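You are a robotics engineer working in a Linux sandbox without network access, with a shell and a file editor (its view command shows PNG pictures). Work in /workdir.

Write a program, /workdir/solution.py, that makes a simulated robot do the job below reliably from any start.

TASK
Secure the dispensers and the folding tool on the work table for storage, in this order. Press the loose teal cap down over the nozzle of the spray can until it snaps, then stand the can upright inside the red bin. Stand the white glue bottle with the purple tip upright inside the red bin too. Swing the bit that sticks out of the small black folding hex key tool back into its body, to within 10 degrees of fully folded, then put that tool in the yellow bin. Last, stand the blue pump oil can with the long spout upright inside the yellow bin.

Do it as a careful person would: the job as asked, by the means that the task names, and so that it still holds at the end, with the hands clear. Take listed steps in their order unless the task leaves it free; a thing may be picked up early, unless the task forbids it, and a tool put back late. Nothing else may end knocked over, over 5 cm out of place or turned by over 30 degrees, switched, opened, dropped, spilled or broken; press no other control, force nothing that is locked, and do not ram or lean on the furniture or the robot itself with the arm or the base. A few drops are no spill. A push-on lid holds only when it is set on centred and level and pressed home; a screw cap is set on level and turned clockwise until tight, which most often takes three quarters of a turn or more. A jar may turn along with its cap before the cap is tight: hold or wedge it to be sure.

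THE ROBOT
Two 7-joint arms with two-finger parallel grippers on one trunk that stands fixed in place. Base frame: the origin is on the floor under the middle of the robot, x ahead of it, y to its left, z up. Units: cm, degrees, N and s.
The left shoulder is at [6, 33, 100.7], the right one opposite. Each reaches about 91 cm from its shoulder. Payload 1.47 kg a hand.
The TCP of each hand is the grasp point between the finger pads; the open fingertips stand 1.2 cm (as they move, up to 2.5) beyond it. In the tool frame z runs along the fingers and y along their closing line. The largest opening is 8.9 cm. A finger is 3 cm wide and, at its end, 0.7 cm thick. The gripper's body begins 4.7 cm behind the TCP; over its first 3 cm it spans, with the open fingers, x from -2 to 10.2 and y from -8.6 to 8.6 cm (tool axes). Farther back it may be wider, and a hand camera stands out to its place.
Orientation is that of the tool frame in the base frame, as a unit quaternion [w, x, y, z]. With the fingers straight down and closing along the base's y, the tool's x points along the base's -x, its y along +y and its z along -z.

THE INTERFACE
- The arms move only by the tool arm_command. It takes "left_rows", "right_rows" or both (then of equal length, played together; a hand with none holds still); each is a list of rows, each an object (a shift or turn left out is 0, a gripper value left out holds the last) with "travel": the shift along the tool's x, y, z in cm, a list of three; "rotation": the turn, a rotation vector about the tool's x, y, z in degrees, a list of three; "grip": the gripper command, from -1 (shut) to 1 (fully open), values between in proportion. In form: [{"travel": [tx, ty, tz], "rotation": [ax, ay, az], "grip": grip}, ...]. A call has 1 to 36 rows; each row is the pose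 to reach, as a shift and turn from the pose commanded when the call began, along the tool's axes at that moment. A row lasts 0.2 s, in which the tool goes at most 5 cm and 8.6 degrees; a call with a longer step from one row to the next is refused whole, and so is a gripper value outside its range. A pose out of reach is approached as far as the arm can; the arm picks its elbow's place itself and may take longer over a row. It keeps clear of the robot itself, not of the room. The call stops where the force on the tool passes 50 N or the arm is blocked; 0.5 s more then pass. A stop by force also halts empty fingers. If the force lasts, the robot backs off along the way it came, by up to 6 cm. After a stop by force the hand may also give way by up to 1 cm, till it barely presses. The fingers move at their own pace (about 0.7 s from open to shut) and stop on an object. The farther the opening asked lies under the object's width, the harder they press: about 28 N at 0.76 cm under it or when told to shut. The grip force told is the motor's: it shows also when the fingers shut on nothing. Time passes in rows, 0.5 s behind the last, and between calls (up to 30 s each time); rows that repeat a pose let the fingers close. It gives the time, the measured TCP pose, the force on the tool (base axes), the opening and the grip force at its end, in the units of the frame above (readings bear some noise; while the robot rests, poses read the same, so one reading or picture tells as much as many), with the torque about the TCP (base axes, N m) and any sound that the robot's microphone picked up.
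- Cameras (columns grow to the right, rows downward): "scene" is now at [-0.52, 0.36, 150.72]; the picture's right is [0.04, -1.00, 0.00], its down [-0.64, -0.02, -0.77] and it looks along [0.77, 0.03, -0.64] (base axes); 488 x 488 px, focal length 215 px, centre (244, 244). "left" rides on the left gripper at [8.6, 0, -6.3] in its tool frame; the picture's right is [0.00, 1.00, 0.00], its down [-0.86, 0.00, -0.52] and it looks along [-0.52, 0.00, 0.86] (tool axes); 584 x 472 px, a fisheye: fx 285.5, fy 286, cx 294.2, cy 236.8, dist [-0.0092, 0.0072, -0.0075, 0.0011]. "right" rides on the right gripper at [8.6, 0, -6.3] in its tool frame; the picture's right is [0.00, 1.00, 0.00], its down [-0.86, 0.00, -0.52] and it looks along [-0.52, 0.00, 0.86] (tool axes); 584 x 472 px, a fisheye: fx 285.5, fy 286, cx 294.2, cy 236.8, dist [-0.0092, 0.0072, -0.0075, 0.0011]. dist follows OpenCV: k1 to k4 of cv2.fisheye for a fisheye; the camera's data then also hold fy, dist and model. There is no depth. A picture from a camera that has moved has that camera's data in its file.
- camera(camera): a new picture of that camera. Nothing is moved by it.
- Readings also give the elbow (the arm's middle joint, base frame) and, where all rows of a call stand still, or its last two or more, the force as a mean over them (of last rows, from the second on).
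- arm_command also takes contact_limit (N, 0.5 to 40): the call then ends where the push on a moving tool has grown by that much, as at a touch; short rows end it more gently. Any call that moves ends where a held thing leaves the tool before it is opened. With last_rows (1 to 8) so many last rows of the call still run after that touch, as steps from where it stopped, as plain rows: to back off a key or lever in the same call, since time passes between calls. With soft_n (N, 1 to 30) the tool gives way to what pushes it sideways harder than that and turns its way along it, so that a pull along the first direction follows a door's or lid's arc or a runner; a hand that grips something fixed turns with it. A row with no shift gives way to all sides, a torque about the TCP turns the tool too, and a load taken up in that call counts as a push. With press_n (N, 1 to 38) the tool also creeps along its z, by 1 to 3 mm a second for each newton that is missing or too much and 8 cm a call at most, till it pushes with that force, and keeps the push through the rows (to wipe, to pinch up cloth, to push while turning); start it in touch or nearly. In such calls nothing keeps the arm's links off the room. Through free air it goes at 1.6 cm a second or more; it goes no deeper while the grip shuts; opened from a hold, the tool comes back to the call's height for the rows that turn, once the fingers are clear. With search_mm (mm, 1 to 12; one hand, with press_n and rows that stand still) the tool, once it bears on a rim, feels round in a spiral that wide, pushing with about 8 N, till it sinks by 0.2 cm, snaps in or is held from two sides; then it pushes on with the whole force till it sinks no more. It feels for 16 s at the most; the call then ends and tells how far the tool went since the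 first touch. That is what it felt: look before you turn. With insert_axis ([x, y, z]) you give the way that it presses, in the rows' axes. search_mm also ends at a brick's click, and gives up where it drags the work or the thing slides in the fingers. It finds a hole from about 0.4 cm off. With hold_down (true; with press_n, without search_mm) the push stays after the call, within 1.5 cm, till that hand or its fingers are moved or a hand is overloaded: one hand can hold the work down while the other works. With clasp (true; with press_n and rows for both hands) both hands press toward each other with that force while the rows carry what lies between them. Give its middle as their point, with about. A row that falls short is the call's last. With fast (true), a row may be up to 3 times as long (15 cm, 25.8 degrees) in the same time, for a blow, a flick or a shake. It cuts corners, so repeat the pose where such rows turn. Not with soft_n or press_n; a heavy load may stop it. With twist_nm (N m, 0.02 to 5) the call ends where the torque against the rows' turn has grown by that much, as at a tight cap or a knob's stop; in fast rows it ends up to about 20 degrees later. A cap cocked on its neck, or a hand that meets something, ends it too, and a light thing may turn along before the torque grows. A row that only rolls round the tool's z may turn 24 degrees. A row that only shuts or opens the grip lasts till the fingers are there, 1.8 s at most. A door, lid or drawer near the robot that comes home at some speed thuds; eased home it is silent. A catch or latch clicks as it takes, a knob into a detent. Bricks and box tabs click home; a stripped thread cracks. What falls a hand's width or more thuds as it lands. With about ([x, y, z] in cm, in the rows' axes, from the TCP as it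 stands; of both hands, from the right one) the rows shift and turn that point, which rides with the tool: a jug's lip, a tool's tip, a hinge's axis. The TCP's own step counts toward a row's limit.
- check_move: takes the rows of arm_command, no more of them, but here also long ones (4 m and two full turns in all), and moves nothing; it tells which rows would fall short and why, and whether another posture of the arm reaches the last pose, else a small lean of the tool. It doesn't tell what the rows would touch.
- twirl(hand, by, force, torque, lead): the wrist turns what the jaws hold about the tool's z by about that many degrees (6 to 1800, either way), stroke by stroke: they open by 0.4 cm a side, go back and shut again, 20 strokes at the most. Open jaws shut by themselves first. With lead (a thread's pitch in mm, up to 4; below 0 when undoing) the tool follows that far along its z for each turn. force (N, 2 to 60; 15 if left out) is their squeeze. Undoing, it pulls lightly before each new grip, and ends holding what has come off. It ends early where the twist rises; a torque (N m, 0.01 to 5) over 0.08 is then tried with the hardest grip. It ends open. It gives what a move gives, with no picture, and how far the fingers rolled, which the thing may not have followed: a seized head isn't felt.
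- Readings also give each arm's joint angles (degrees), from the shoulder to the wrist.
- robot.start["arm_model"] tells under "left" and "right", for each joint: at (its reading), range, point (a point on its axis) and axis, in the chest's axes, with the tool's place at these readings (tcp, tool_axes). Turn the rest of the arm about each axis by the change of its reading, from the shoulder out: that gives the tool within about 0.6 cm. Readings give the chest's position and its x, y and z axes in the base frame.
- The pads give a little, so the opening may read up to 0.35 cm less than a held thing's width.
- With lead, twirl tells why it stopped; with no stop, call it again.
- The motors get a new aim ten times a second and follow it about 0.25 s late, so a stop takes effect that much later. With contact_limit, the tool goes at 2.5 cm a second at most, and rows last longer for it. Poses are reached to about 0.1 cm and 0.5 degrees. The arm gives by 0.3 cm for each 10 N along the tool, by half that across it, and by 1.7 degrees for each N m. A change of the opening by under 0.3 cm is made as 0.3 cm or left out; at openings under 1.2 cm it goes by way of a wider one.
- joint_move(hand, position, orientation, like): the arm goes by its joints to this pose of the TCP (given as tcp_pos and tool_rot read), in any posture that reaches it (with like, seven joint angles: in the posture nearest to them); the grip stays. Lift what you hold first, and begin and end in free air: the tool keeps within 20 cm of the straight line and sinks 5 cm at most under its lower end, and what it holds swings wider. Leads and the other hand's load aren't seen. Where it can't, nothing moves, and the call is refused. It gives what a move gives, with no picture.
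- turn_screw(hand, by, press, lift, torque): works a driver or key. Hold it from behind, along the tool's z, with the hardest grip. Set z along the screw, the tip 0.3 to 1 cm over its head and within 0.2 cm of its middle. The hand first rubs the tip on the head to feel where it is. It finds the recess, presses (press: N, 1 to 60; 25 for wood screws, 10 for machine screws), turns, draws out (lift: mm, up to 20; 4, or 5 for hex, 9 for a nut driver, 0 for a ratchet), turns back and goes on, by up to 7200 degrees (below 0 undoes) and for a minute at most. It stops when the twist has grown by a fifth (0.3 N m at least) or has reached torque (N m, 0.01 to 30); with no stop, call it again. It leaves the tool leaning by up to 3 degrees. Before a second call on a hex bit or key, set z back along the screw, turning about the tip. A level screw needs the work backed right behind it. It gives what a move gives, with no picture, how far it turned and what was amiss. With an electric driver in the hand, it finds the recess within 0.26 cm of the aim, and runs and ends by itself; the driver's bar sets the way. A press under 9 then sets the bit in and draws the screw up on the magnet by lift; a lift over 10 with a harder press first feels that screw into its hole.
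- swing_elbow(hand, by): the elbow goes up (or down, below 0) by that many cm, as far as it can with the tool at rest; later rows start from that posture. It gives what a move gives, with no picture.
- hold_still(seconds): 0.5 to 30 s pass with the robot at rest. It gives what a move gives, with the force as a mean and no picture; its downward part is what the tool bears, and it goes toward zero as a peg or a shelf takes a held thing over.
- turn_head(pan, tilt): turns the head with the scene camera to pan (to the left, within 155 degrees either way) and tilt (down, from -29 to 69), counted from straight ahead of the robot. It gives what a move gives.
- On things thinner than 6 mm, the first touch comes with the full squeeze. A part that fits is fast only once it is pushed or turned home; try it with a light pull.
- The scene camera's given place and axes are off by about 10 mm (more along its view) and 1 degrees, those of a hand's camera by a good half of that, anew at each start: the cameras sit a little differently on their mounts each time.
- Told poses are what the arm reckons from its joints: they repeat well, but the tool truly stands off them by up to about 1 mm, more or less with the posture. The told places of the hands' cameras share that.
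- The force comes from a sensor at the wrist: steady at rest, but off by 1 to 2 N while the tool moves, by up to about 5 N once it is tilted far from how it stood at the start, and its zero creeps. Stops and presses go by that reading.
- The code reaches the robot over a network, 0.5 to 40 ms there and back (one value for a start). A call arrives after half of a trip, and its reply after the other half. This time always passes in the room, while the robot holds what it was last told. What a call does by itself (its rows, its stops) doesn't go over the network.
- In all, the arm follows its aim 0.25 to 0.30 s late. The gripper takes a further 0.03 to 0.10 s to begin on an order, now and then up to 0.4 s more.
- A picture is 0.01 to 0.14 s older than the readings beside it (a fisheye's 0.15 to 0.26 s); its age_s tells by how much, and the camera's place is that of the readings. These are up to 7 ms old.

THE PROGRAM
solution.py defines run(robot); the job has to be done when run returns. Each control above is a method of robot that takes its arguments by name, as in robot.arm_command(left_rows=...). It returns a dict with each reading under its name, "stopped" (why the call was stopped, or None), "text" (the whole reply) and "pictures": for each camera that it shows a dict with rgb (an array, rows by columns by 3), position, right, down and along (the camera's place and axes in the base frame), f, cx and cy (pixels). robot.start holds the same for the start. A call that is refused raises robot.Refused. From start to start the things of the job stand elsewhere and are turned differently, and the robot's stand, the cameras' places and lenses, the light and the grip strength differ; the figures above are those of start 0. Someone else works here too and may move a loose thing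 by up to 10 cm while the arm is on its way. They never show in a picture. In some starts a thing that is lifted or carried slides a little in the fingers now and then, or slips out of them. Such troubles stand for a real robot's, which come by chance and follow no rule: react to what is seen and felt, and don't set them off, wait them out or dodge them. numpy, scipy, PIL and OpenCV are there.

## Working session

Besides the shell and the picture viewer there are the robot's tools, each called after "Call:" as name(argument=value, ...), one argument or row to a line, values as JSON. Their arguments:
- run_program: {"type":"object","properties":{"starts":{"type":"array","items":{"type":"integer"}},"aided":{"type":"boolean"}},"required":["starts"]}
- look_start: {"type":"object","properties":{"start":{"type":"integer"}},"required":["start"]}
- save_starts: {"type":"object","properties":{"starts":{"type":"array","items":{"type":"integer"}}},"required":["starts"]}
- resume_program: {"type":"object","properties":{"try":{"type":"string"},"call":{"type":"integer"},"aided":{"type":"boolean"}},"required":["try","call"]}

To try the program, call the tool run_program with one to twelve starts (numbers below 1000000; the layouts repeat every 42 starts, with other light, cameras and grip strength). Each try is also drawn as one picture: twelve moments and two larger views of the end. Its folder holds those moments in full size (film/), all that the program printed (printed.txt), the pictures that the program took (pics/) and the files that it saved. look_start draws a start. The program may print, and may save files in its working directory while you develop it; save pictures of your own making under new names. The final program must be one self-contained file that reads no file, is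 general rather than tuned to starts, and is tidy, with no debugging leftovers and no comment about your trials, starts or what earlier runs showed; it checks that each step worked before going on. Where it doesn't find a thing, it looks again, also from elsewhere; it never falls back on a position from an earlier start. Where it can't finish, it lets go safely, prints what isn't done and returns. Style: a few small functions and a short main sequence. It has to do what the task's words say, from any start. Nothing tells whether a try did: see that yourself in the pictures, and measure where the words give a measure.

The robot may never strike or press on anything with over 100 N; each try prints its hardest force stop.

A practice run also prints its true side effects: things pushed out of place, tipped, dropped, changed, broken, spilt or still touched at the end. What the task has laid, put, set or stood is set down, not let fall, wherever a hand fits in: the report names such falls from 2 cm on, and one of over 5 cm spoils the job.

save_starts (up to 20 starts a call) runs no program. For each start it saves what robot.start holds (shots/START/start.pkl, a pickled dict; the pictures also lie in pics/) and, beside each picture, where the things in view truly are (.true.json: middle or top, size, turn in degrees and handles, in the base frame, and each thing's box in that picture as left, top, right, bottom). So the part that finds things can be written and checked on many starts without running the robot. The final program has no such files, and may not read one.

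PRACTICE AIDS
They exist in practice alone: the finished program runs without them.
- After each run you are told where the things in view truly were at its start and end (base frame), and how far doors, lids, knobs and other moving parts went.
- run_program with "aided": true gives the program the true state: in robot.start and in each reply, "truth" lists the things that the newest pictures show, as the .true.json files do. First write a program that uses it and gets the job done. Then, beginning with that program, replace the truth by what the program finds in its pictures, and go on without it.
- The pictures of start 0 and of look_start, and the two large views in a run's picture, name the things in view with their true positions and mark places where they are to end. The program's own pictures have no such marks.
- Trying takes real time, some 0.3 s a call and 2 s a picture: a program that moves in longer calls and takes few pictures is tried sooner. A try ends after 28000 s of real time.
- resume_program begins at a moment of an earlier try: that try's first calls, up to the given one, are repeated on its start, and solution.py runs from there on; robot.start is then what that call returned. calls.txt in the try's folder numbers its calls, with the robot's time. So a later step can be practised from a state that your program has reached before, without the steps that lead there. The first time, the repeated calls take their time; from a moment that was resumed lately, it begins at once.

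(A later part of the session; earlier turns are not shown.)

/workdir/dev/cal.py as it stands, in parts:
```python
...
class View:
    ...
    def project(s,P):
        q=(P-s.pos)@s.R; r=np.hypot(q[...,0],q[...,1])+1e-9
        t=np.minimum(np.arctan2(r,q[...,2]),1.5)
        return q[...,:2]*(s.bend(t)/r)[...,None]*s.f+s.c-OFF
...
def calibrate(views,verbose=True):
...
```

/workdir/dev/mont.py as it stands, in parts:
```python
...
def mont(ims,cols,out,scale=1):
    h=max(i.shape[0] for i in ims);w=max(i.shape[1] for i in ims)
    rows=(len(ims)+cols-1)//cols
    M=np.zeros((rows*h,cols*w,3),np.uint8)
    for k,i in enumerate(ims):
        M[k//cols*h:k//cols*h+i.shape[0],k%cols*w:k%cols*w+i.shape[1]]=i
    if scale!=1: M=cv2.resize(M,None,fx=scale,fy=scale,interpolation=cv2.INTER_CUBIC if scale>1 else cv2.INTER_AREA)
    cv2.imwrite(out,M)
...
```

Call:
run_program(
  starts=[0,8,17,26,27,30],
  aided=true,
)

```text
start 0: the program ran to its end; ended at 39 s after 34 calls; force stops 0; side effects: none; picture: runs/009_start0/film.png
truly, at the start (base frame, cm): contact cleaner can middle [60.6, 7.5, 79.6], turned -45.0 degrees; glue bottle middle [71.9, -36.4, 80.2], turned -20.0 degrees; folding hex key tool middle [71.6, 16.9, 72.6], turned 35.0 degrees; parts bin middle [65.0, 37.1, 77.7], turned -147.0 degrees; oil can middle [76.3, -55.2, 80.8], turned 32.0 degrees; parts bin middle [67.8, -13.7, 77.7], turned -161.0 degrees
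truly, at the end (base frame, cm): contact cleaner can middle [60.6, 7.5, 79.6], turned -45.0 degrees; parts bin top [67.8, -13.7, 71.9], turned -161.0 degrees; glue bottle middle [71.9, -36.4, 80.2], turned -20.0 degrees; fold-out cross-head bit middle [68.7, 21.3, 72.5], turned to 178.0 degrees (shut 0.0, open 180.0); folding hex key tool middle [71.6, 16.9, 72.6], turned 35.0 degrees; parts bin middle [65.0, 37.1, 77.7], turned -147.0 degrees; oil can middle [76.3, -55.2, 80.8], turned 32.0 degrees; parts bin top [65.0, 37.1, 71.9], turned -147.0 degrees; lid middle [62.0, 18.0, 73.8], turned 90.0 degrees
truly, parts that move: fold-out cross-head bit turns from 0 (shut) to 180 (open) degrees: 178 at the start, 178 to 178 on the way, 178 at the end; five millimetre hex key turns from 0 (shut) to 180 (open) degrees: 0 at the start, 0 to 0 on the way, 0 at the end; six millimetre hex key turns from 0 (shut) to 180 (open) degrees: 0 at the start, 0 to 0 on the way, 0 at the end

start 8: the program ran to its end; ended at 39 s after 34 calls; force stops 0; side effects: none; picture: runs/009_start8/film.png
truly, at the start (base frame, cm): contact cleaner can middle [59.8, 9.8, 79.6], turned -176.0 degrees; parts bin top [65.1, -12.9, 71.9], turned -88.0 degrees; glue bottle middle [68.3, -27.4, 80.2], turned 155.0 degrees; folding hex key tool middle [69.6, 14.6, 72.6], turned 166.0 degrees; parts bin middle [67.4, 42.2, 77.7], turned -148.0 degrees; oil can middle [64.3, -56.4, 80.8], turned -104.0 degrees
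truly, at the end (base frame, cm): contact cleaner can middle [59.8, 9.8, 79.6], turned -176.0 degrees; parts bin top [65.1, -12.9, 71.9], turned -88.0 degrees; glue bottle middle [68.3, -27.4, 80.2], turned 155.0 degrees; fold-out cross-head bit middle [68.1, 9.5, 72.5], turned to 178.0 degrees (shut 0.0, open 180.0); folding hex key tool middle [69.6, 14.6, 72.6], turned 166.0 degrees; parts bin middle [67.4, 42.2, 77.7], turned -148.0 degrees; oil can middle [64.3, -56.4, 80.8], turned -104.0 degrees; parts bin top [67.4, 42.2, 71.9], turned -148.0 degrees; lid middle [62.0, 23.0, 73.8], turned 90.0 degrees; grey fan plug middle [60.0, -72.5, 93.0], turned -180.0 degrees
truly, parts that move: fold-out cross-head bit turns from 0 (shut) to 180 (open) degrees: 178 at the start, 178 to 178 on the way, 178 at the end; six millimetre hex key turns from 0 (shut) to 180 (open) degrees: 0 at the start, 0 to 0 on the way, 0 at the end; five millimetre hex key turns from 0 (shut) to 180 (open) degrees: 0 at the start, 0 to 0 on the way, 0 at the end; three millimetre hex key turns from 0 (shut) to 180 (open) degrees: 0 at the start, 0 to 0 on the way, 0 at the end; two millimetre hex key turns from 0 (shut) to 180 (open) degrees: 0 at the start, 0 to 0 on the way, 0 at the end

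start 17: the program ran to its end; ended at 38 s after 34 calls; force stops 0; side effects: none; picture: runs/009_start17/film.png
truly, at the start (base frame, cm): contact cleaner can middle [42.6, 27.3, 79.6], turned -135.0 degrees; parts bin top [33.4, 1.5, 71.9], turned 5.0 degrees; glue bottle middle [34.8, -26.3, 80.2], turned -48.0 degrees; folding hex key tool middle [69.6, 20.5, 72.6], turned -32.0 degrees; parts bin middle [36.4, 48.7, 77.7], turned 4.0 degrees; oil can middle [41.4, -43.9, 80.8], turned 161.0 degrees; parts bin top [36.4, 48.7, 71.9], turned 4.0 degrees; parts bin middle [33.4, 1.5, 77.7], turned 5.0 degrees; lid middle [32.0, 28.0, 73.8], turned 90.0 degrees; spare nozzle wheel middle [34.7, 9.9, 72.4], turned 5.0 degrees; hand vacuum cord middle [57.6, -7.5, 72.1]; spare nozzle wheel middle [29.3, 8.7, 72.4], turned 5.0 degrees; silver hand vacuum middle [68.4, -9.3, 79.7], turned 85.0 degrees; black hand vacuum plug middle [59.5, 20.0, 73.4], turned -25.0 degrees
truly, at the end (base frame, cm): contact cleaner can middle [42.6, 27.3, 79.6], turned -135.0 degrees; parts bin top [33.4, 1.5, 71.9], turned 5.0 degrees; glue bottle middle [34.8, -26.3, 80.2], turned -48.0 degrees; fold-out cross-head bit middle [72.5, 24.9, 72.5], turned to 178.0 degrees (shut 0.0, open 180.0); folding hex key tool middle [69.6, 20.5, 72.6], turned -32.0 degrees; parts bin middle [36.4, 48.7, 77.7], turned 4.0 degrees; oil can middle [41.4, -43.9, 80.8], turned 161.0 degrees; parts bin top [36.4, 48.7, 71.9], turned 4.0 degrees; yellow desk fan middle [74.8, -30.1, 86.2], turned 90.0 degrees; fan speed knob middle [82.0, -24.4, 97.5], turned to 0.0 degrees (shut 0.0, open 100.0); fan rotor middle [76.4, -30.1, 87.0], turned to -0.0 degrees (shut 0.0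, open 360.0); fan front grille middle [80.6, -30.2, 87.0], turned 90.0 degrees; lid middle [32.0, 28.0, 73.8], turned 90.0 degrees; grey fan plug middle [30.0, -67.5, 93.0], turned -180.0 degrees; fan cord middle [50.8, -54.2, 74.9]; black hand vacuum plug middle [59.5, 20.0, 73.4], turned -25.0 degrees
truly, parts that move: fan rotor turns from 0 (shut) to 360 (open) degrees: -0 at the start, -0 to -0 on the way, -0 at the end; fan speed knob turns from 0 (shut) to 100 (open) degrees: 0 at the start, 0 to 0 on the way, 0 at the end; fold-out cross-head bit turns from 0 (shut) to 180 (open) degrees: 178 at the start, 178 to 178 on the way, 178 at the end; hand vacuum switch turns from -11 (shut) to 11 (open) degrees: -11 at the start, -11 to -11 on the way, -11 at the end; five millimetre hex key turns from 0 (shut) to 180 (open) degrees: 0 at the start, 0 to 0 on the way, 0 at the end; six millimetre hex key turns from 0 (shut) to 180 (open) degrees: 0 at the start, 0 to 0 on the way, 0 at the end; dust cup release button slides from 0 (shut) to 3 (open) mm: -0 at the start, -0 to -0 on the way, -0 at the end

start 26: the program ran to its end; ended at 42 s after 34 calls; force stops 0; side effects: none; picture: runs/009_start26/film.png
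truly, at the start (base frame, cm): contact cleaner can middle [58.1, 6.9, 79.6], turned -97.0 degrees; glue bottle middle [57.9, -21.0, 80.2], turned 86.0 degrees; folding hex key tool middle [77.2, 19.0, 72.6], turned -3.0 degrees; parts bin middle [67.6, 45.0, 77.7], turned 96.0 degrees; oil can middle [85.7, -44.3, 80.8], turned 142.0 degrees; parts bin top [67.6, 45.0, 71.9], turned 96.0 degrees; lid middle [62.0, 28.0, 73.8], turned 90.0 degrees
truly, at the end (base frame, cm): contact cleaner can middle [58.1, 6.9, 79.6], turned -97.0 degrees; parts bin top [72.1, -3.5, 71.9], turned -4.0 degrees; glue bottle middle [57.9, -21.0, 80.2], turned 86.0 degrees; fold-out cross-head bit middle [77.6, 24.3, 72.5], turned to 178.0 degrees (shut 0.0, open 180.0); folding hex key tool middle [77.2, 19.0, 72.6], turned -3.0 degrees; parts bin middle [67.6, 45.0, 77.7], turned 96.0 degrees; oil can middle [85.7, -44.3, 80.8], turned 142.0 degrees; parts bin top [67.6, 45.0, 71.9], turned 96.0 degrees; grey fan plug middle [60.0, -67.5, 93.0], turned 180.0 degrees; lid middle [62.0, 28.0, 73.8], turned 90.0 degrees
truly, parts that move: fold-out cross-head bit turns from 0 (shut) to 180 (open) degrees: 178 at the start, 178 to 178 on the way, 178 at the end; five millimetre hex key turns from 0 (shut) to 180 (open) degrees: 0 at the start, 0 to 0 on the way, 0 at the end; six millimetre hex key turns from 0 (shut) to 180 (open) degrees: 0 at the start, 0 to 0 on the way, 0 at the end

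start 27: the program ran to its end; ended at 38 s after 34 calls; force stops 0; side effects: none; picture: runs/009_start27/film.png
truly, at the start (base frame, cm): contact cleaner can middle [32.1, 14.0, 79.6], turned 50.0 degrees; parts bin top [35.2, -5.7, 71.9], turned -68.0 degrees; glue bottle middle [47.6, -23.0, 80.2], turned -1.0 degrees; fold-out cross-head bit middle [37.4, 23.2, 72.5], turned to 178.0 degrees (shut 0.0, open 180.0); folding hex key tool middle [42.6, 22.3, 72.6], turned 83.0 degrees; parts bin middle [36.7, 46.6, 77.7], turned -17.0 degrees; oil can middle [38.5, -51.8, 80.8], turned -17.0 degrees; parts bin top [36.7, 46.6, 71.9], turned -17.0 degrees; parts bin middle [35.2, -5.7, 77.7], turned -68.0 degrees; lid middle [32.0, 28.0, 73.8], turned 90.0 degrees; spare nozzle wheel middle [40.9, 0.4, 72.4], turned -68.0 degrees; spare nozzle wheel middle [43.6, -4.5, 72.4], turned -68.0 degrees
truly, at the end (base frame, cm): contact cleaner can middle [32.1, 14.0, 79.6], turned 50.0 degrees; parts bin top [35.2, -5.7, 71.9], turned -68.0 degrees; glue bottle middle [47.6, -23.0, 80.2], turned -1.0 degrees; fold-out cross-head bit middle [37.4, 23.2, 72.5], turned to 178.0 degrees (shut 0.0, open 180.0); folding hex key tool middle [42.6, 22.3, 72.6], turned 83.0 degrees; parts bin middle [36.7, 46.6, 77.7], turned -17.0 degrees; oil can middle [38.5, -51.8, 80.8], turned -17.0 degrees; parts bin top [36.7, 46.6, 71.9], turned -17.0 degrees; yellow desk fan middle [74.8, -30.1, 86.2], turned 90.0 degrees; fan speed knob middle [82.0, -24.4, 97.5], turned to 0.0 degrees (shut 0.0, open 100.0); fan rotor middle [76.4, -30.1, 87.0], turned to -0.0 degrees (shut 0.0, open 360.0); six millimetre hex key middle [44.7, 22.7, 72.7], turned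 to 0.0 degrees (shut 0.0, open 180.0); fan front grille middle [80.6, -30.2, 87.0], turned 90.0 degrees; five millimetre hex key middle [44.6, 21.8, 72.7], turned to 0.0 degrees (shut 0.0, open 180.0); lid middle [32.0, 28.0, 73.8], turned 90.0 degrees; grey fan plug middle [30.0, -67.5, 93.0], turned -180.0 degrees
truly, parts that move: fold-out cross-head bit turns from 0 (shut) to 180 (open) degrees: 178 at the start, 178 to 178 on the way, 178 at the end; fan speed knob turns from 0 (shut) to 100 (open) degrees: 0 at the start, 0 to 0 on the way, 0 at the end; fan rotor turns from 0 (shut) to 360 (open) degrees: -0 at the start, -0 to -0 on the way, -0 at the end; six millimetre hex key turns from 0 (shut) to 180 (open) degrees: 0 at the start, 0 to 0 on the way, 0 at the end; hand vacuum switch turns from -11 (shut) to 11 (open) degrees: -11 at the start, -11 to -11 on the way, -11 at the end; dust cup release button slides from 0 (shut) to 3 (open) mm: -0 at the start, -0 to -0 on the way, -0 at the end; four millimetre hex key turns from 0 (shut) to 180 (open) degrees: 0 at the start, 0 to 0 on the way, 0 at the end; five millimetre hex key turns from 0 (shut) to 180 (open) degrees: 0 at the start, 0 to 0 on the way, 0 at the end

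start 30: the program ran to its end; ended at 38 s after 34 calls; force stops 0; side effects: none; picture: runs/009_start30/film.png
truly, at the start (base frame, cm): contact cleaner can middle [43.3, 27.3, 79.6], turned 119.0 degrees; parts bin top [35.9, -3.7, 71.9], turned 118.0 degrees; glue bottle middle [37.5, -21.2, 80.2], turned 141.0 degrees; fold-out cross-head bit middle [34.6, 15.1, 72.5], turned to 178.0 degrees (shut 0.0, open 180.0); folding hex key tool middle [39.7, 16.6, 72.6], turned 109.0 degrees; parts bin middle [36.2, 51.3, 77.7], turned -99.0 degrees; oil can middle [56.4, -52.1, 80.9], turned 1.0 degrees; parts bin top [36.2, 51.3, 71.9], turned -99.0 degrees; lid middle [32.0, 28.0, 73.8], turned 90.0 degrees; parts bin middle [35.9, -3.7, 77.7], turned 118.0 degrees; hand vacuum switch middle [76.1, -10.0, 86.4], turned to -11.0 degrees (shut -11.0, open 11.0); steel parts dish middle [70.0, 47.5, 72.3], turned 94.0 degrees; black hand vacuum plug middle [59.5, 20.0, 73.4], turned -25.0 degrees; six millimetre hex key middle [41.5, 17.8, 72.7], turned to 0.0 degrees (shut 0.0, open 180.0); five millimetre hex key middle [41.8, 17.0, 72.7], turned to 0.0 degrees (shut 0.0, open 180.0); four millimetre hex key middle [42.0, 16.4, 72.7], turned to 0.0 degrees (shut 0.0, open 180.0)
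truly, at the end (base frame, cm): contact cleaner can middle [43.3, 27.3, 79.6], turned 119.0 degrees; parts bin top [35.9, -3.7, 71.9], turned 118.0 degrees; glue bottle middle [37.5, -21.2, 80.2], turned 141.0 degrees; folding hex key tool middle [39.7, 16.6, 72.6], turned 109.0 degrees; parts bin middle [36.2, 51.3, 77.7], turned -99.0 degrees; oil can middle [56.4, -52.1, 80.9], turned 1.0 degrees; parts bin top [36.2, 51.3, 71.9], turned -99.0 degrees; yellow desk fan middle [74.8, -30.2, 86.2], turned 89.0 degrees; fan speed knob middle [82.0, -24.4, 97.5], turned to 0.0 degrees (shut 0.0, open 100.0); fan rotor middle [76.4, -30.2, 87.0], turned to -0.0 degrees (shut 0.0, open 360.0); fan front grille middle [80.5, -30.2, 87.0], turned 89.0 degrees; lid middle [32.0, 28.0, 73.8], turned 90.0 degrees; six millimetre hex key middle [41.5, 17.8, 72.7], turned to 0.0 degrees (shut 0.0, open 180.0); grey fan plug middle [30.0, -67.5, 93.0], turned 180.0 degrees; fan cord middle [50.7, -54.3, 74.9]; black hand vacuum plug middle [59.5, 20.0, 73.4], turned -25.0 degrees
truly, parts that move: fold-out cross-head bit turns from 0 (shut) to 180 (open) degrees: 178 at the start, 178 to 178 on the way, 178 at the end; hand vacuum switch turns from -11 (shut) to 11 (open) degrees: -11 at the start, -11 to -11 on the way, -11 at the end; six millimetre hex key turns from 0 (shut) to 180 (open) degrees: 0 at the start, 0 to 0 on the way, 0 at the end; five millimetre hex key turns from 0 (shut) to 180 (open) degrees: 0 at the start, 0 to 0 on the way, 0 at the end; four millimetre hex key turns from 0 (shut) to 180 (open) degrees: 0 at the start, 0 to 0 on the way, 0 at the end; two millimetre hex key turns from 0 (shut) to 180 (open) degrees: 0 at the start, 0 to 0 on the way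, 0 at the end; fan speed knob turns from 0 (shut) to 100 (open) degrees: 0 at the start, 0 to 0 on the way, 0 at the end; fan rotor turns from 0 (shut) to 360 (open) degrees: -0 at the start, -0 to -0 on the way, -0 at the end
```

```bash
cd /workdir; python3 - <<'E'
import sys;sys.path.insert(0,'dev')
from cal import *; from mont import mont
np.set_printoptions(precision=2,suppress=True,linewidth=150)
ims=[]
for k,s in enumerate([0,8,17,26,27,30]):
    S,AT=pickle.load(open(f'runs/009_start{s}/S.pkl','rb'))
    for h in ('left','right'): calibrate([View(x) for x in S if x['hand']==h])
    ims+=[S[k%5]['rgb'][...,::-1],S[5+(k+2)%5]['rgb'][...,::-1]]
mont(ims,4,'dev/m.png',0.75)
E
```

```text
[210, 106, 75, 30, 35, 92, 135, 82, 231, 148] [-0.49  0.65 -0.21 -0.55  0.01 -0.31] med 0.199 z 71.476 252 [-0.01  0.01 71.65]
[83, 147, 55, 36, 42, 99, 124, 79, 176, 135] [ 0.51 -0.26 -0.19 -0.52  0.18  0.54] med 0.195 z 71.524 251 [ 0.  -0.  71.5]
[240, 258, 116, 70, 41, 114, 213, 87, 222, 217] [-0.05 -0.56  0.07  0.01  0.01 -0.35] med 0.193 z 71.624 427 [ 0.    0.   71.68]
[73, 74, 20, 22, 26, 76, 77, 46, 97, 100] [-0.2  -0.49  0.59 -0.28  0.06 -0.35] med 0.26 z 71.493 153 [-0.   -0.   71.47]
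[145, 79, 82, 24, 19, 76, 75, 74, 129, 111] [ 0.33 -0.04  1.2   0.1   0.21  0.26] med 0.209 z 71.551 599 [-0.    0.   71.59]
[138, 28, 26, 10, 54, 76, 62, 114, 89] [-0.44 -0.31  0.56 -0.16  0.13  0.28] med 0.368 z 71.683 388 [ 0.   -0.   71.73]
[248, 277, 118, 84, 67, 113, 252, 120, 267, 252] [ 0.13  0.28  0.11 -0.23  0.13 -0.17] med 0.155 z 71.467 573 [ 0.   -0.   71.54]
[104, 115, 31, 54, 63, 92, 125, 78, 176, 182] [-0.43 -0.09 -0.3  -0.16 -0.16 -0.26] med 0.225 z 71.6 223 [ 0.    0.   71.64]
[290, 163, 182, 29, 27, 125, 159, 140, 248, 204] [-0.25  0.66  0.72 -0.06  0.53 -0.17] med 0.165 z 71.49 1335 [ 0.    0.   71.46]
[100, 30, 25, 7, 10, 64, 50, 43, 87, 80] [ 0.15  0.08 -0.64 -0.26  0.1  -0.73] med 0.431 z 71.58 270 [ 0.    0.   71.61]
[228, 130, 108, 23, 21, 90, 125, 93, 195, 150] [-0.    0.14  0.22  0.07  0.5   0.15] med 0.192 z 71.643 891 [-0.   -0.   71.71]
[142, 69, 13, 26, 15, 65, 76, 38, 129, 77] [-0.12 -0.12  0.95  0.35 -0.3   0.06] med 0.217 z 71.545 484 [ 0.   -0.   71.57]
```

View /workdir/dev/m.png

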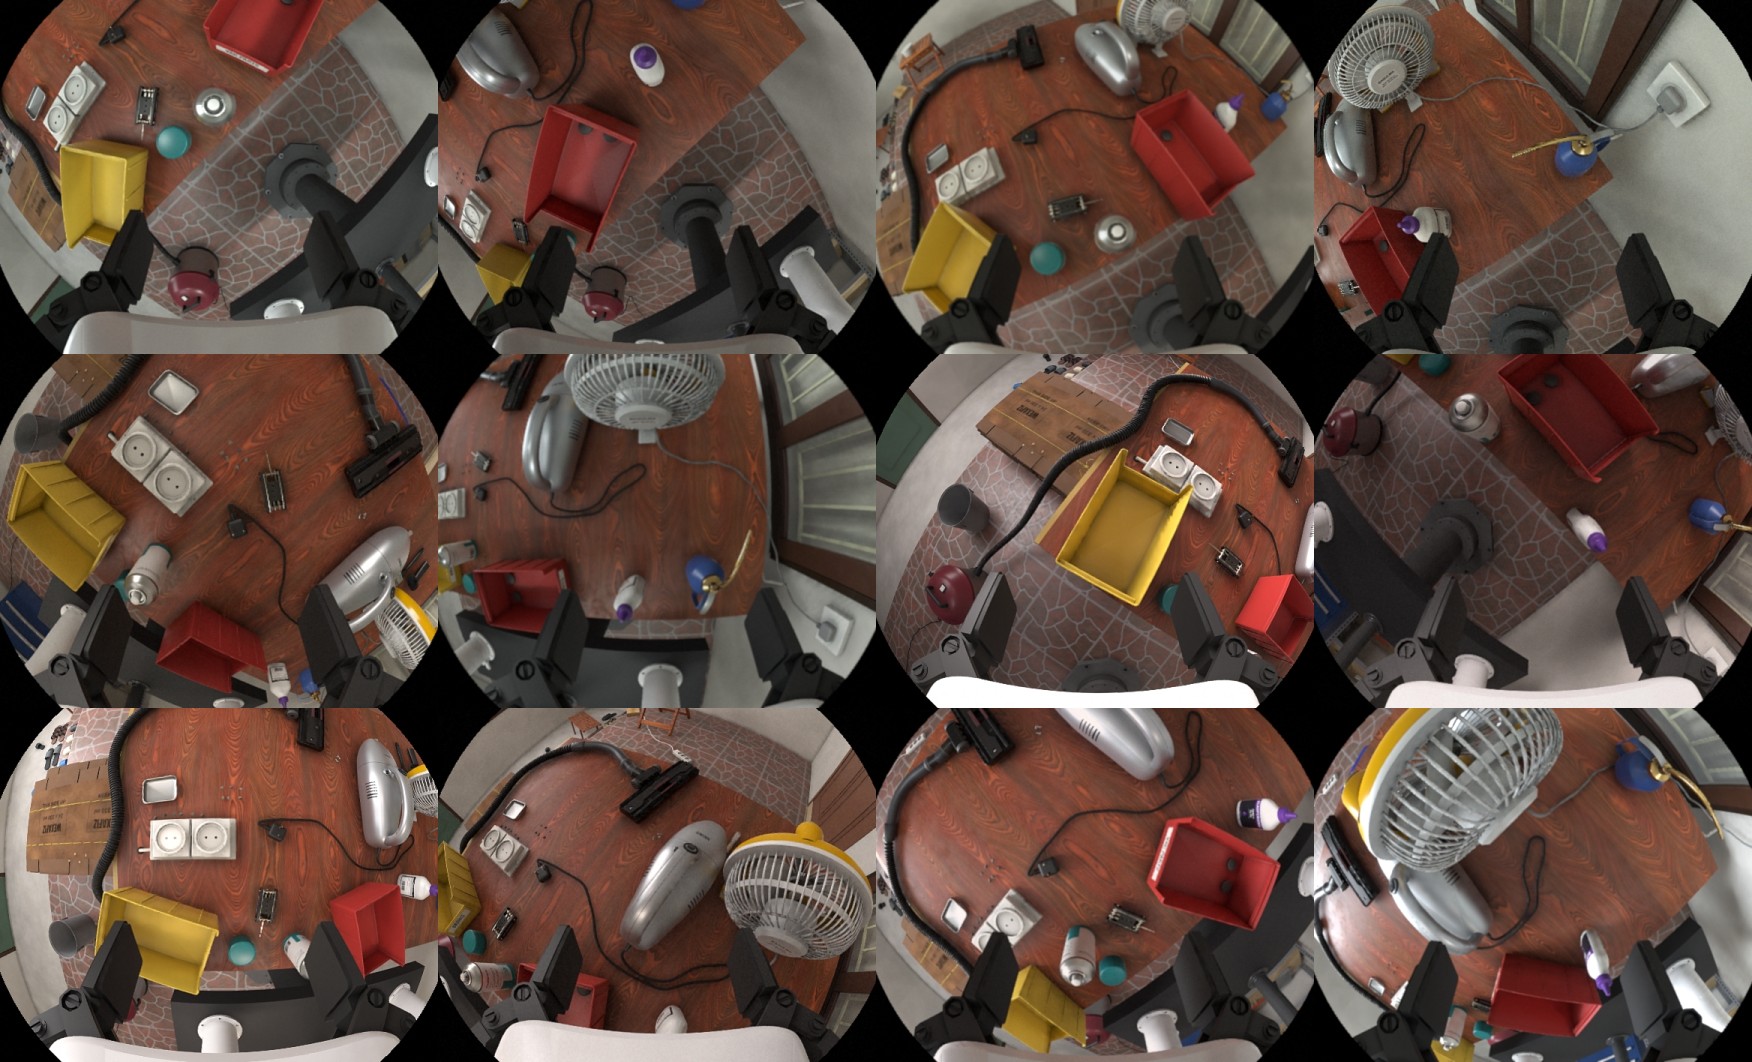

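```bash
cd /workdir; cat > dev/colstat.py <<'E'
import sys;sys.path.insert(0,'dev')
from cal import *; import json
np.set_printoptions(precision=0,suppress=True,linewidth=150)
rng=np.random.default_rng(0)
out={}
for s in range(32):
    d=pickle.load(open(f'shots/{s}/start.pkl','rb'))
    for c in ('left','right'):
        v=View(d['pictures'][c]); im=cv2.GaussianBlur(v.rgb,(3,3),0); hsv=cv2.cvtColor(im.astype(np.float32)/255,cv2.COLOR_RGB2HSV)
        def add(k,P):
            uv=v.project(np.array(P)).round().astype(int); m=(uv[:,0]>30)&(uv[:,0]<550)&(uv[:,1]>5)&(uv[:,1]<400)&((uv[:,1]<275)|(abs(uv[:,0]-294)<75))
            if m.sum()>len(P)*.5:
                x=hsv[uv[m,1],uv[m,0]].copy(); x[:,0]=(x[:,0]+40)%360-40; x[:,1:]*=100
                out.setdefault(k,[]).append(np.percentile(x,[20,50,80],axis=0).T.ravel())
        for t in json.load(open(f'shots/{s}/pics/000_{c}.true.json'))['things']:
            if 'centre' not in t: continue
            C=np.array(t['centre']); J=rng.uniform(-1,1,(200,3)); a=np.radians(t.get('yaw',0)); R=np.array([[np.cos(a),np.sin(a),0],[-np.sin(a),np.cos(a),0],[0,0,1]])
            n=t['name']
            if n=='parts bin': add('yellow' if C[1]>20 else 'red',C+(J*[6,10,5])@R)
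            if n=='lid': add('teal',C+J*1.5)
            if n=='glue bottle': add('purple',C+[0,0,5.3]+J*.5); add('glue',C+J*[1,1,2]+[0,0,1])
            if n=='oil can': add('blue',C+(J*1.8+[2.9,0,-6])@R); add('brass',C+(J*.7+[2.9,0,1])@R); add('table',C*[1,1,0]+[0,11,71.5]+J*[6,3,0])
            if n=='contact cleaner can': add('can',C+J*[1.5,1.5,5])
            if n=='folding hex key tool': add('hex',C+(J*[1.5,3.5,.8])@R); add('table2',C+(J*[1,4,0]+[4,0,-1])@R)
        w=v.rgb[462:470,260:330].reshape(-1,3).mean(0); out.setdefault('white',[]).append(np.r_[w,100*w/w[1],0,0,0])
for k,x in out.items():
    x=np.array(x); print(k,len(x))
    for q in (3,50,97): print('   ',q,np.percentile(x,q,axis=0).round().astype(int).reshape(3,3).tolist())
E
python3 dev/colstat.py
```

```text
can 51
    3 [[9, 15, 20], [3, 5, 8], [36, 39, 41]]
    50 [[24, 28, 35], [11, 16, 18], [47, 53, 58]]
    97 [[45, 55, 105], [24, 27, 38], [63, 80, 95]]
hex 42
    3 [[10, 19, 26], [7, 11, 19], [12, 18, 22]]
    50 [[20, 30, 34], [15, 20, 29], [18, 24, 35]]
    97 [[32, 43, 58], [26, 31, 51], [25, 32, 50]]
table2 45
    3 [[11, 12, 13], [6, 11, 21], [21, 29, 35]]
    50 [[14, 16, 18], [50, 55, 58], [35, 40, 44]]
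    97 [[40, 48, 127], [61, 63, 65], [56, 65, 85]]
white 64
    3 [[92, 83, 80], [99, 100, 87], [0, 0, 0]]
    50 [[157, 147, 137], [107, 100, 94], [0, 0, 0]]
    97 [[234, 218, 194], [113, 100, 100], [0, 0, 0]]
red 35
    3 [[1, 1, 2], [62, 64, 67], [24, 31, 37]]
    50 [[2, 3, 3], [71, 74, 78], [35, 41, 49]]
    97 [[3, 4, 5], [75, 79, 85], [49, 56, 77]]
yellow 36
    3 [[38, 39, 40], [61, 67, 73], [38, 43, 55]]
    50 [[40, 41, 42], [70, 74, 80], [51, 58, 67]]
    97 [[42, 43, 45], [77, 81, 84], [65, 72, 80]]
teal 46
    3 [[151, 165, 169], [20, 30, 43], [19, 27, 33]]
    50 [[176, 177, 177], [45, 51, 57], [38, 43, 45]]
    97 [[181, 183, 184], [59, 62, 64], [49, 55, 58]]
purple 18
    3 [[138, 267, 267], [23, 31, 41], [31, 34, 37]]
    50 [[275, 277, 278], [49, 50, 53], [39, 43, 51]]
    97 [[284, 286, 293], [53, 55, 57], [63, 65, 70]]
glue 26
    3 [[-3, 9, 19], [1, 2, 3], [45, 48, 60]]
    50 [[26, 29, 35], [7, 9, 13], [63, 72, 80]]
    97 [[96, 159, 279], [15, 22, 49], [88, 98, 99]]
blue 24
    3 [[220, 221, 222], [39, 45, 48], [26, 28, 31]]
    50 [[223, 223, 224], [47, 53, 58], [42, 46, 52]]
    97 [[225, 226, 227], [58, 61, 64], [51, 60, 67]]
brass 14
    3 [[24, 30, 33], [14, 25, 45], [24, 28, 34]]
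    50 [[34, 36, 38], [47, 51, 57], [36, 53, 60]]
    97 [[36, 39, 43], [57, 63, 73], [54, 64, 73]]
table 37
    3 [[2, 3, 3], [4, 46, 51], [28, 32, 34]]
    50 [[15, 16, 17], [56, 59, 61], [36, 40, 44]]
    97 [[19, 20, 245], [72, 73, 74], [43, 51, 73]]
```

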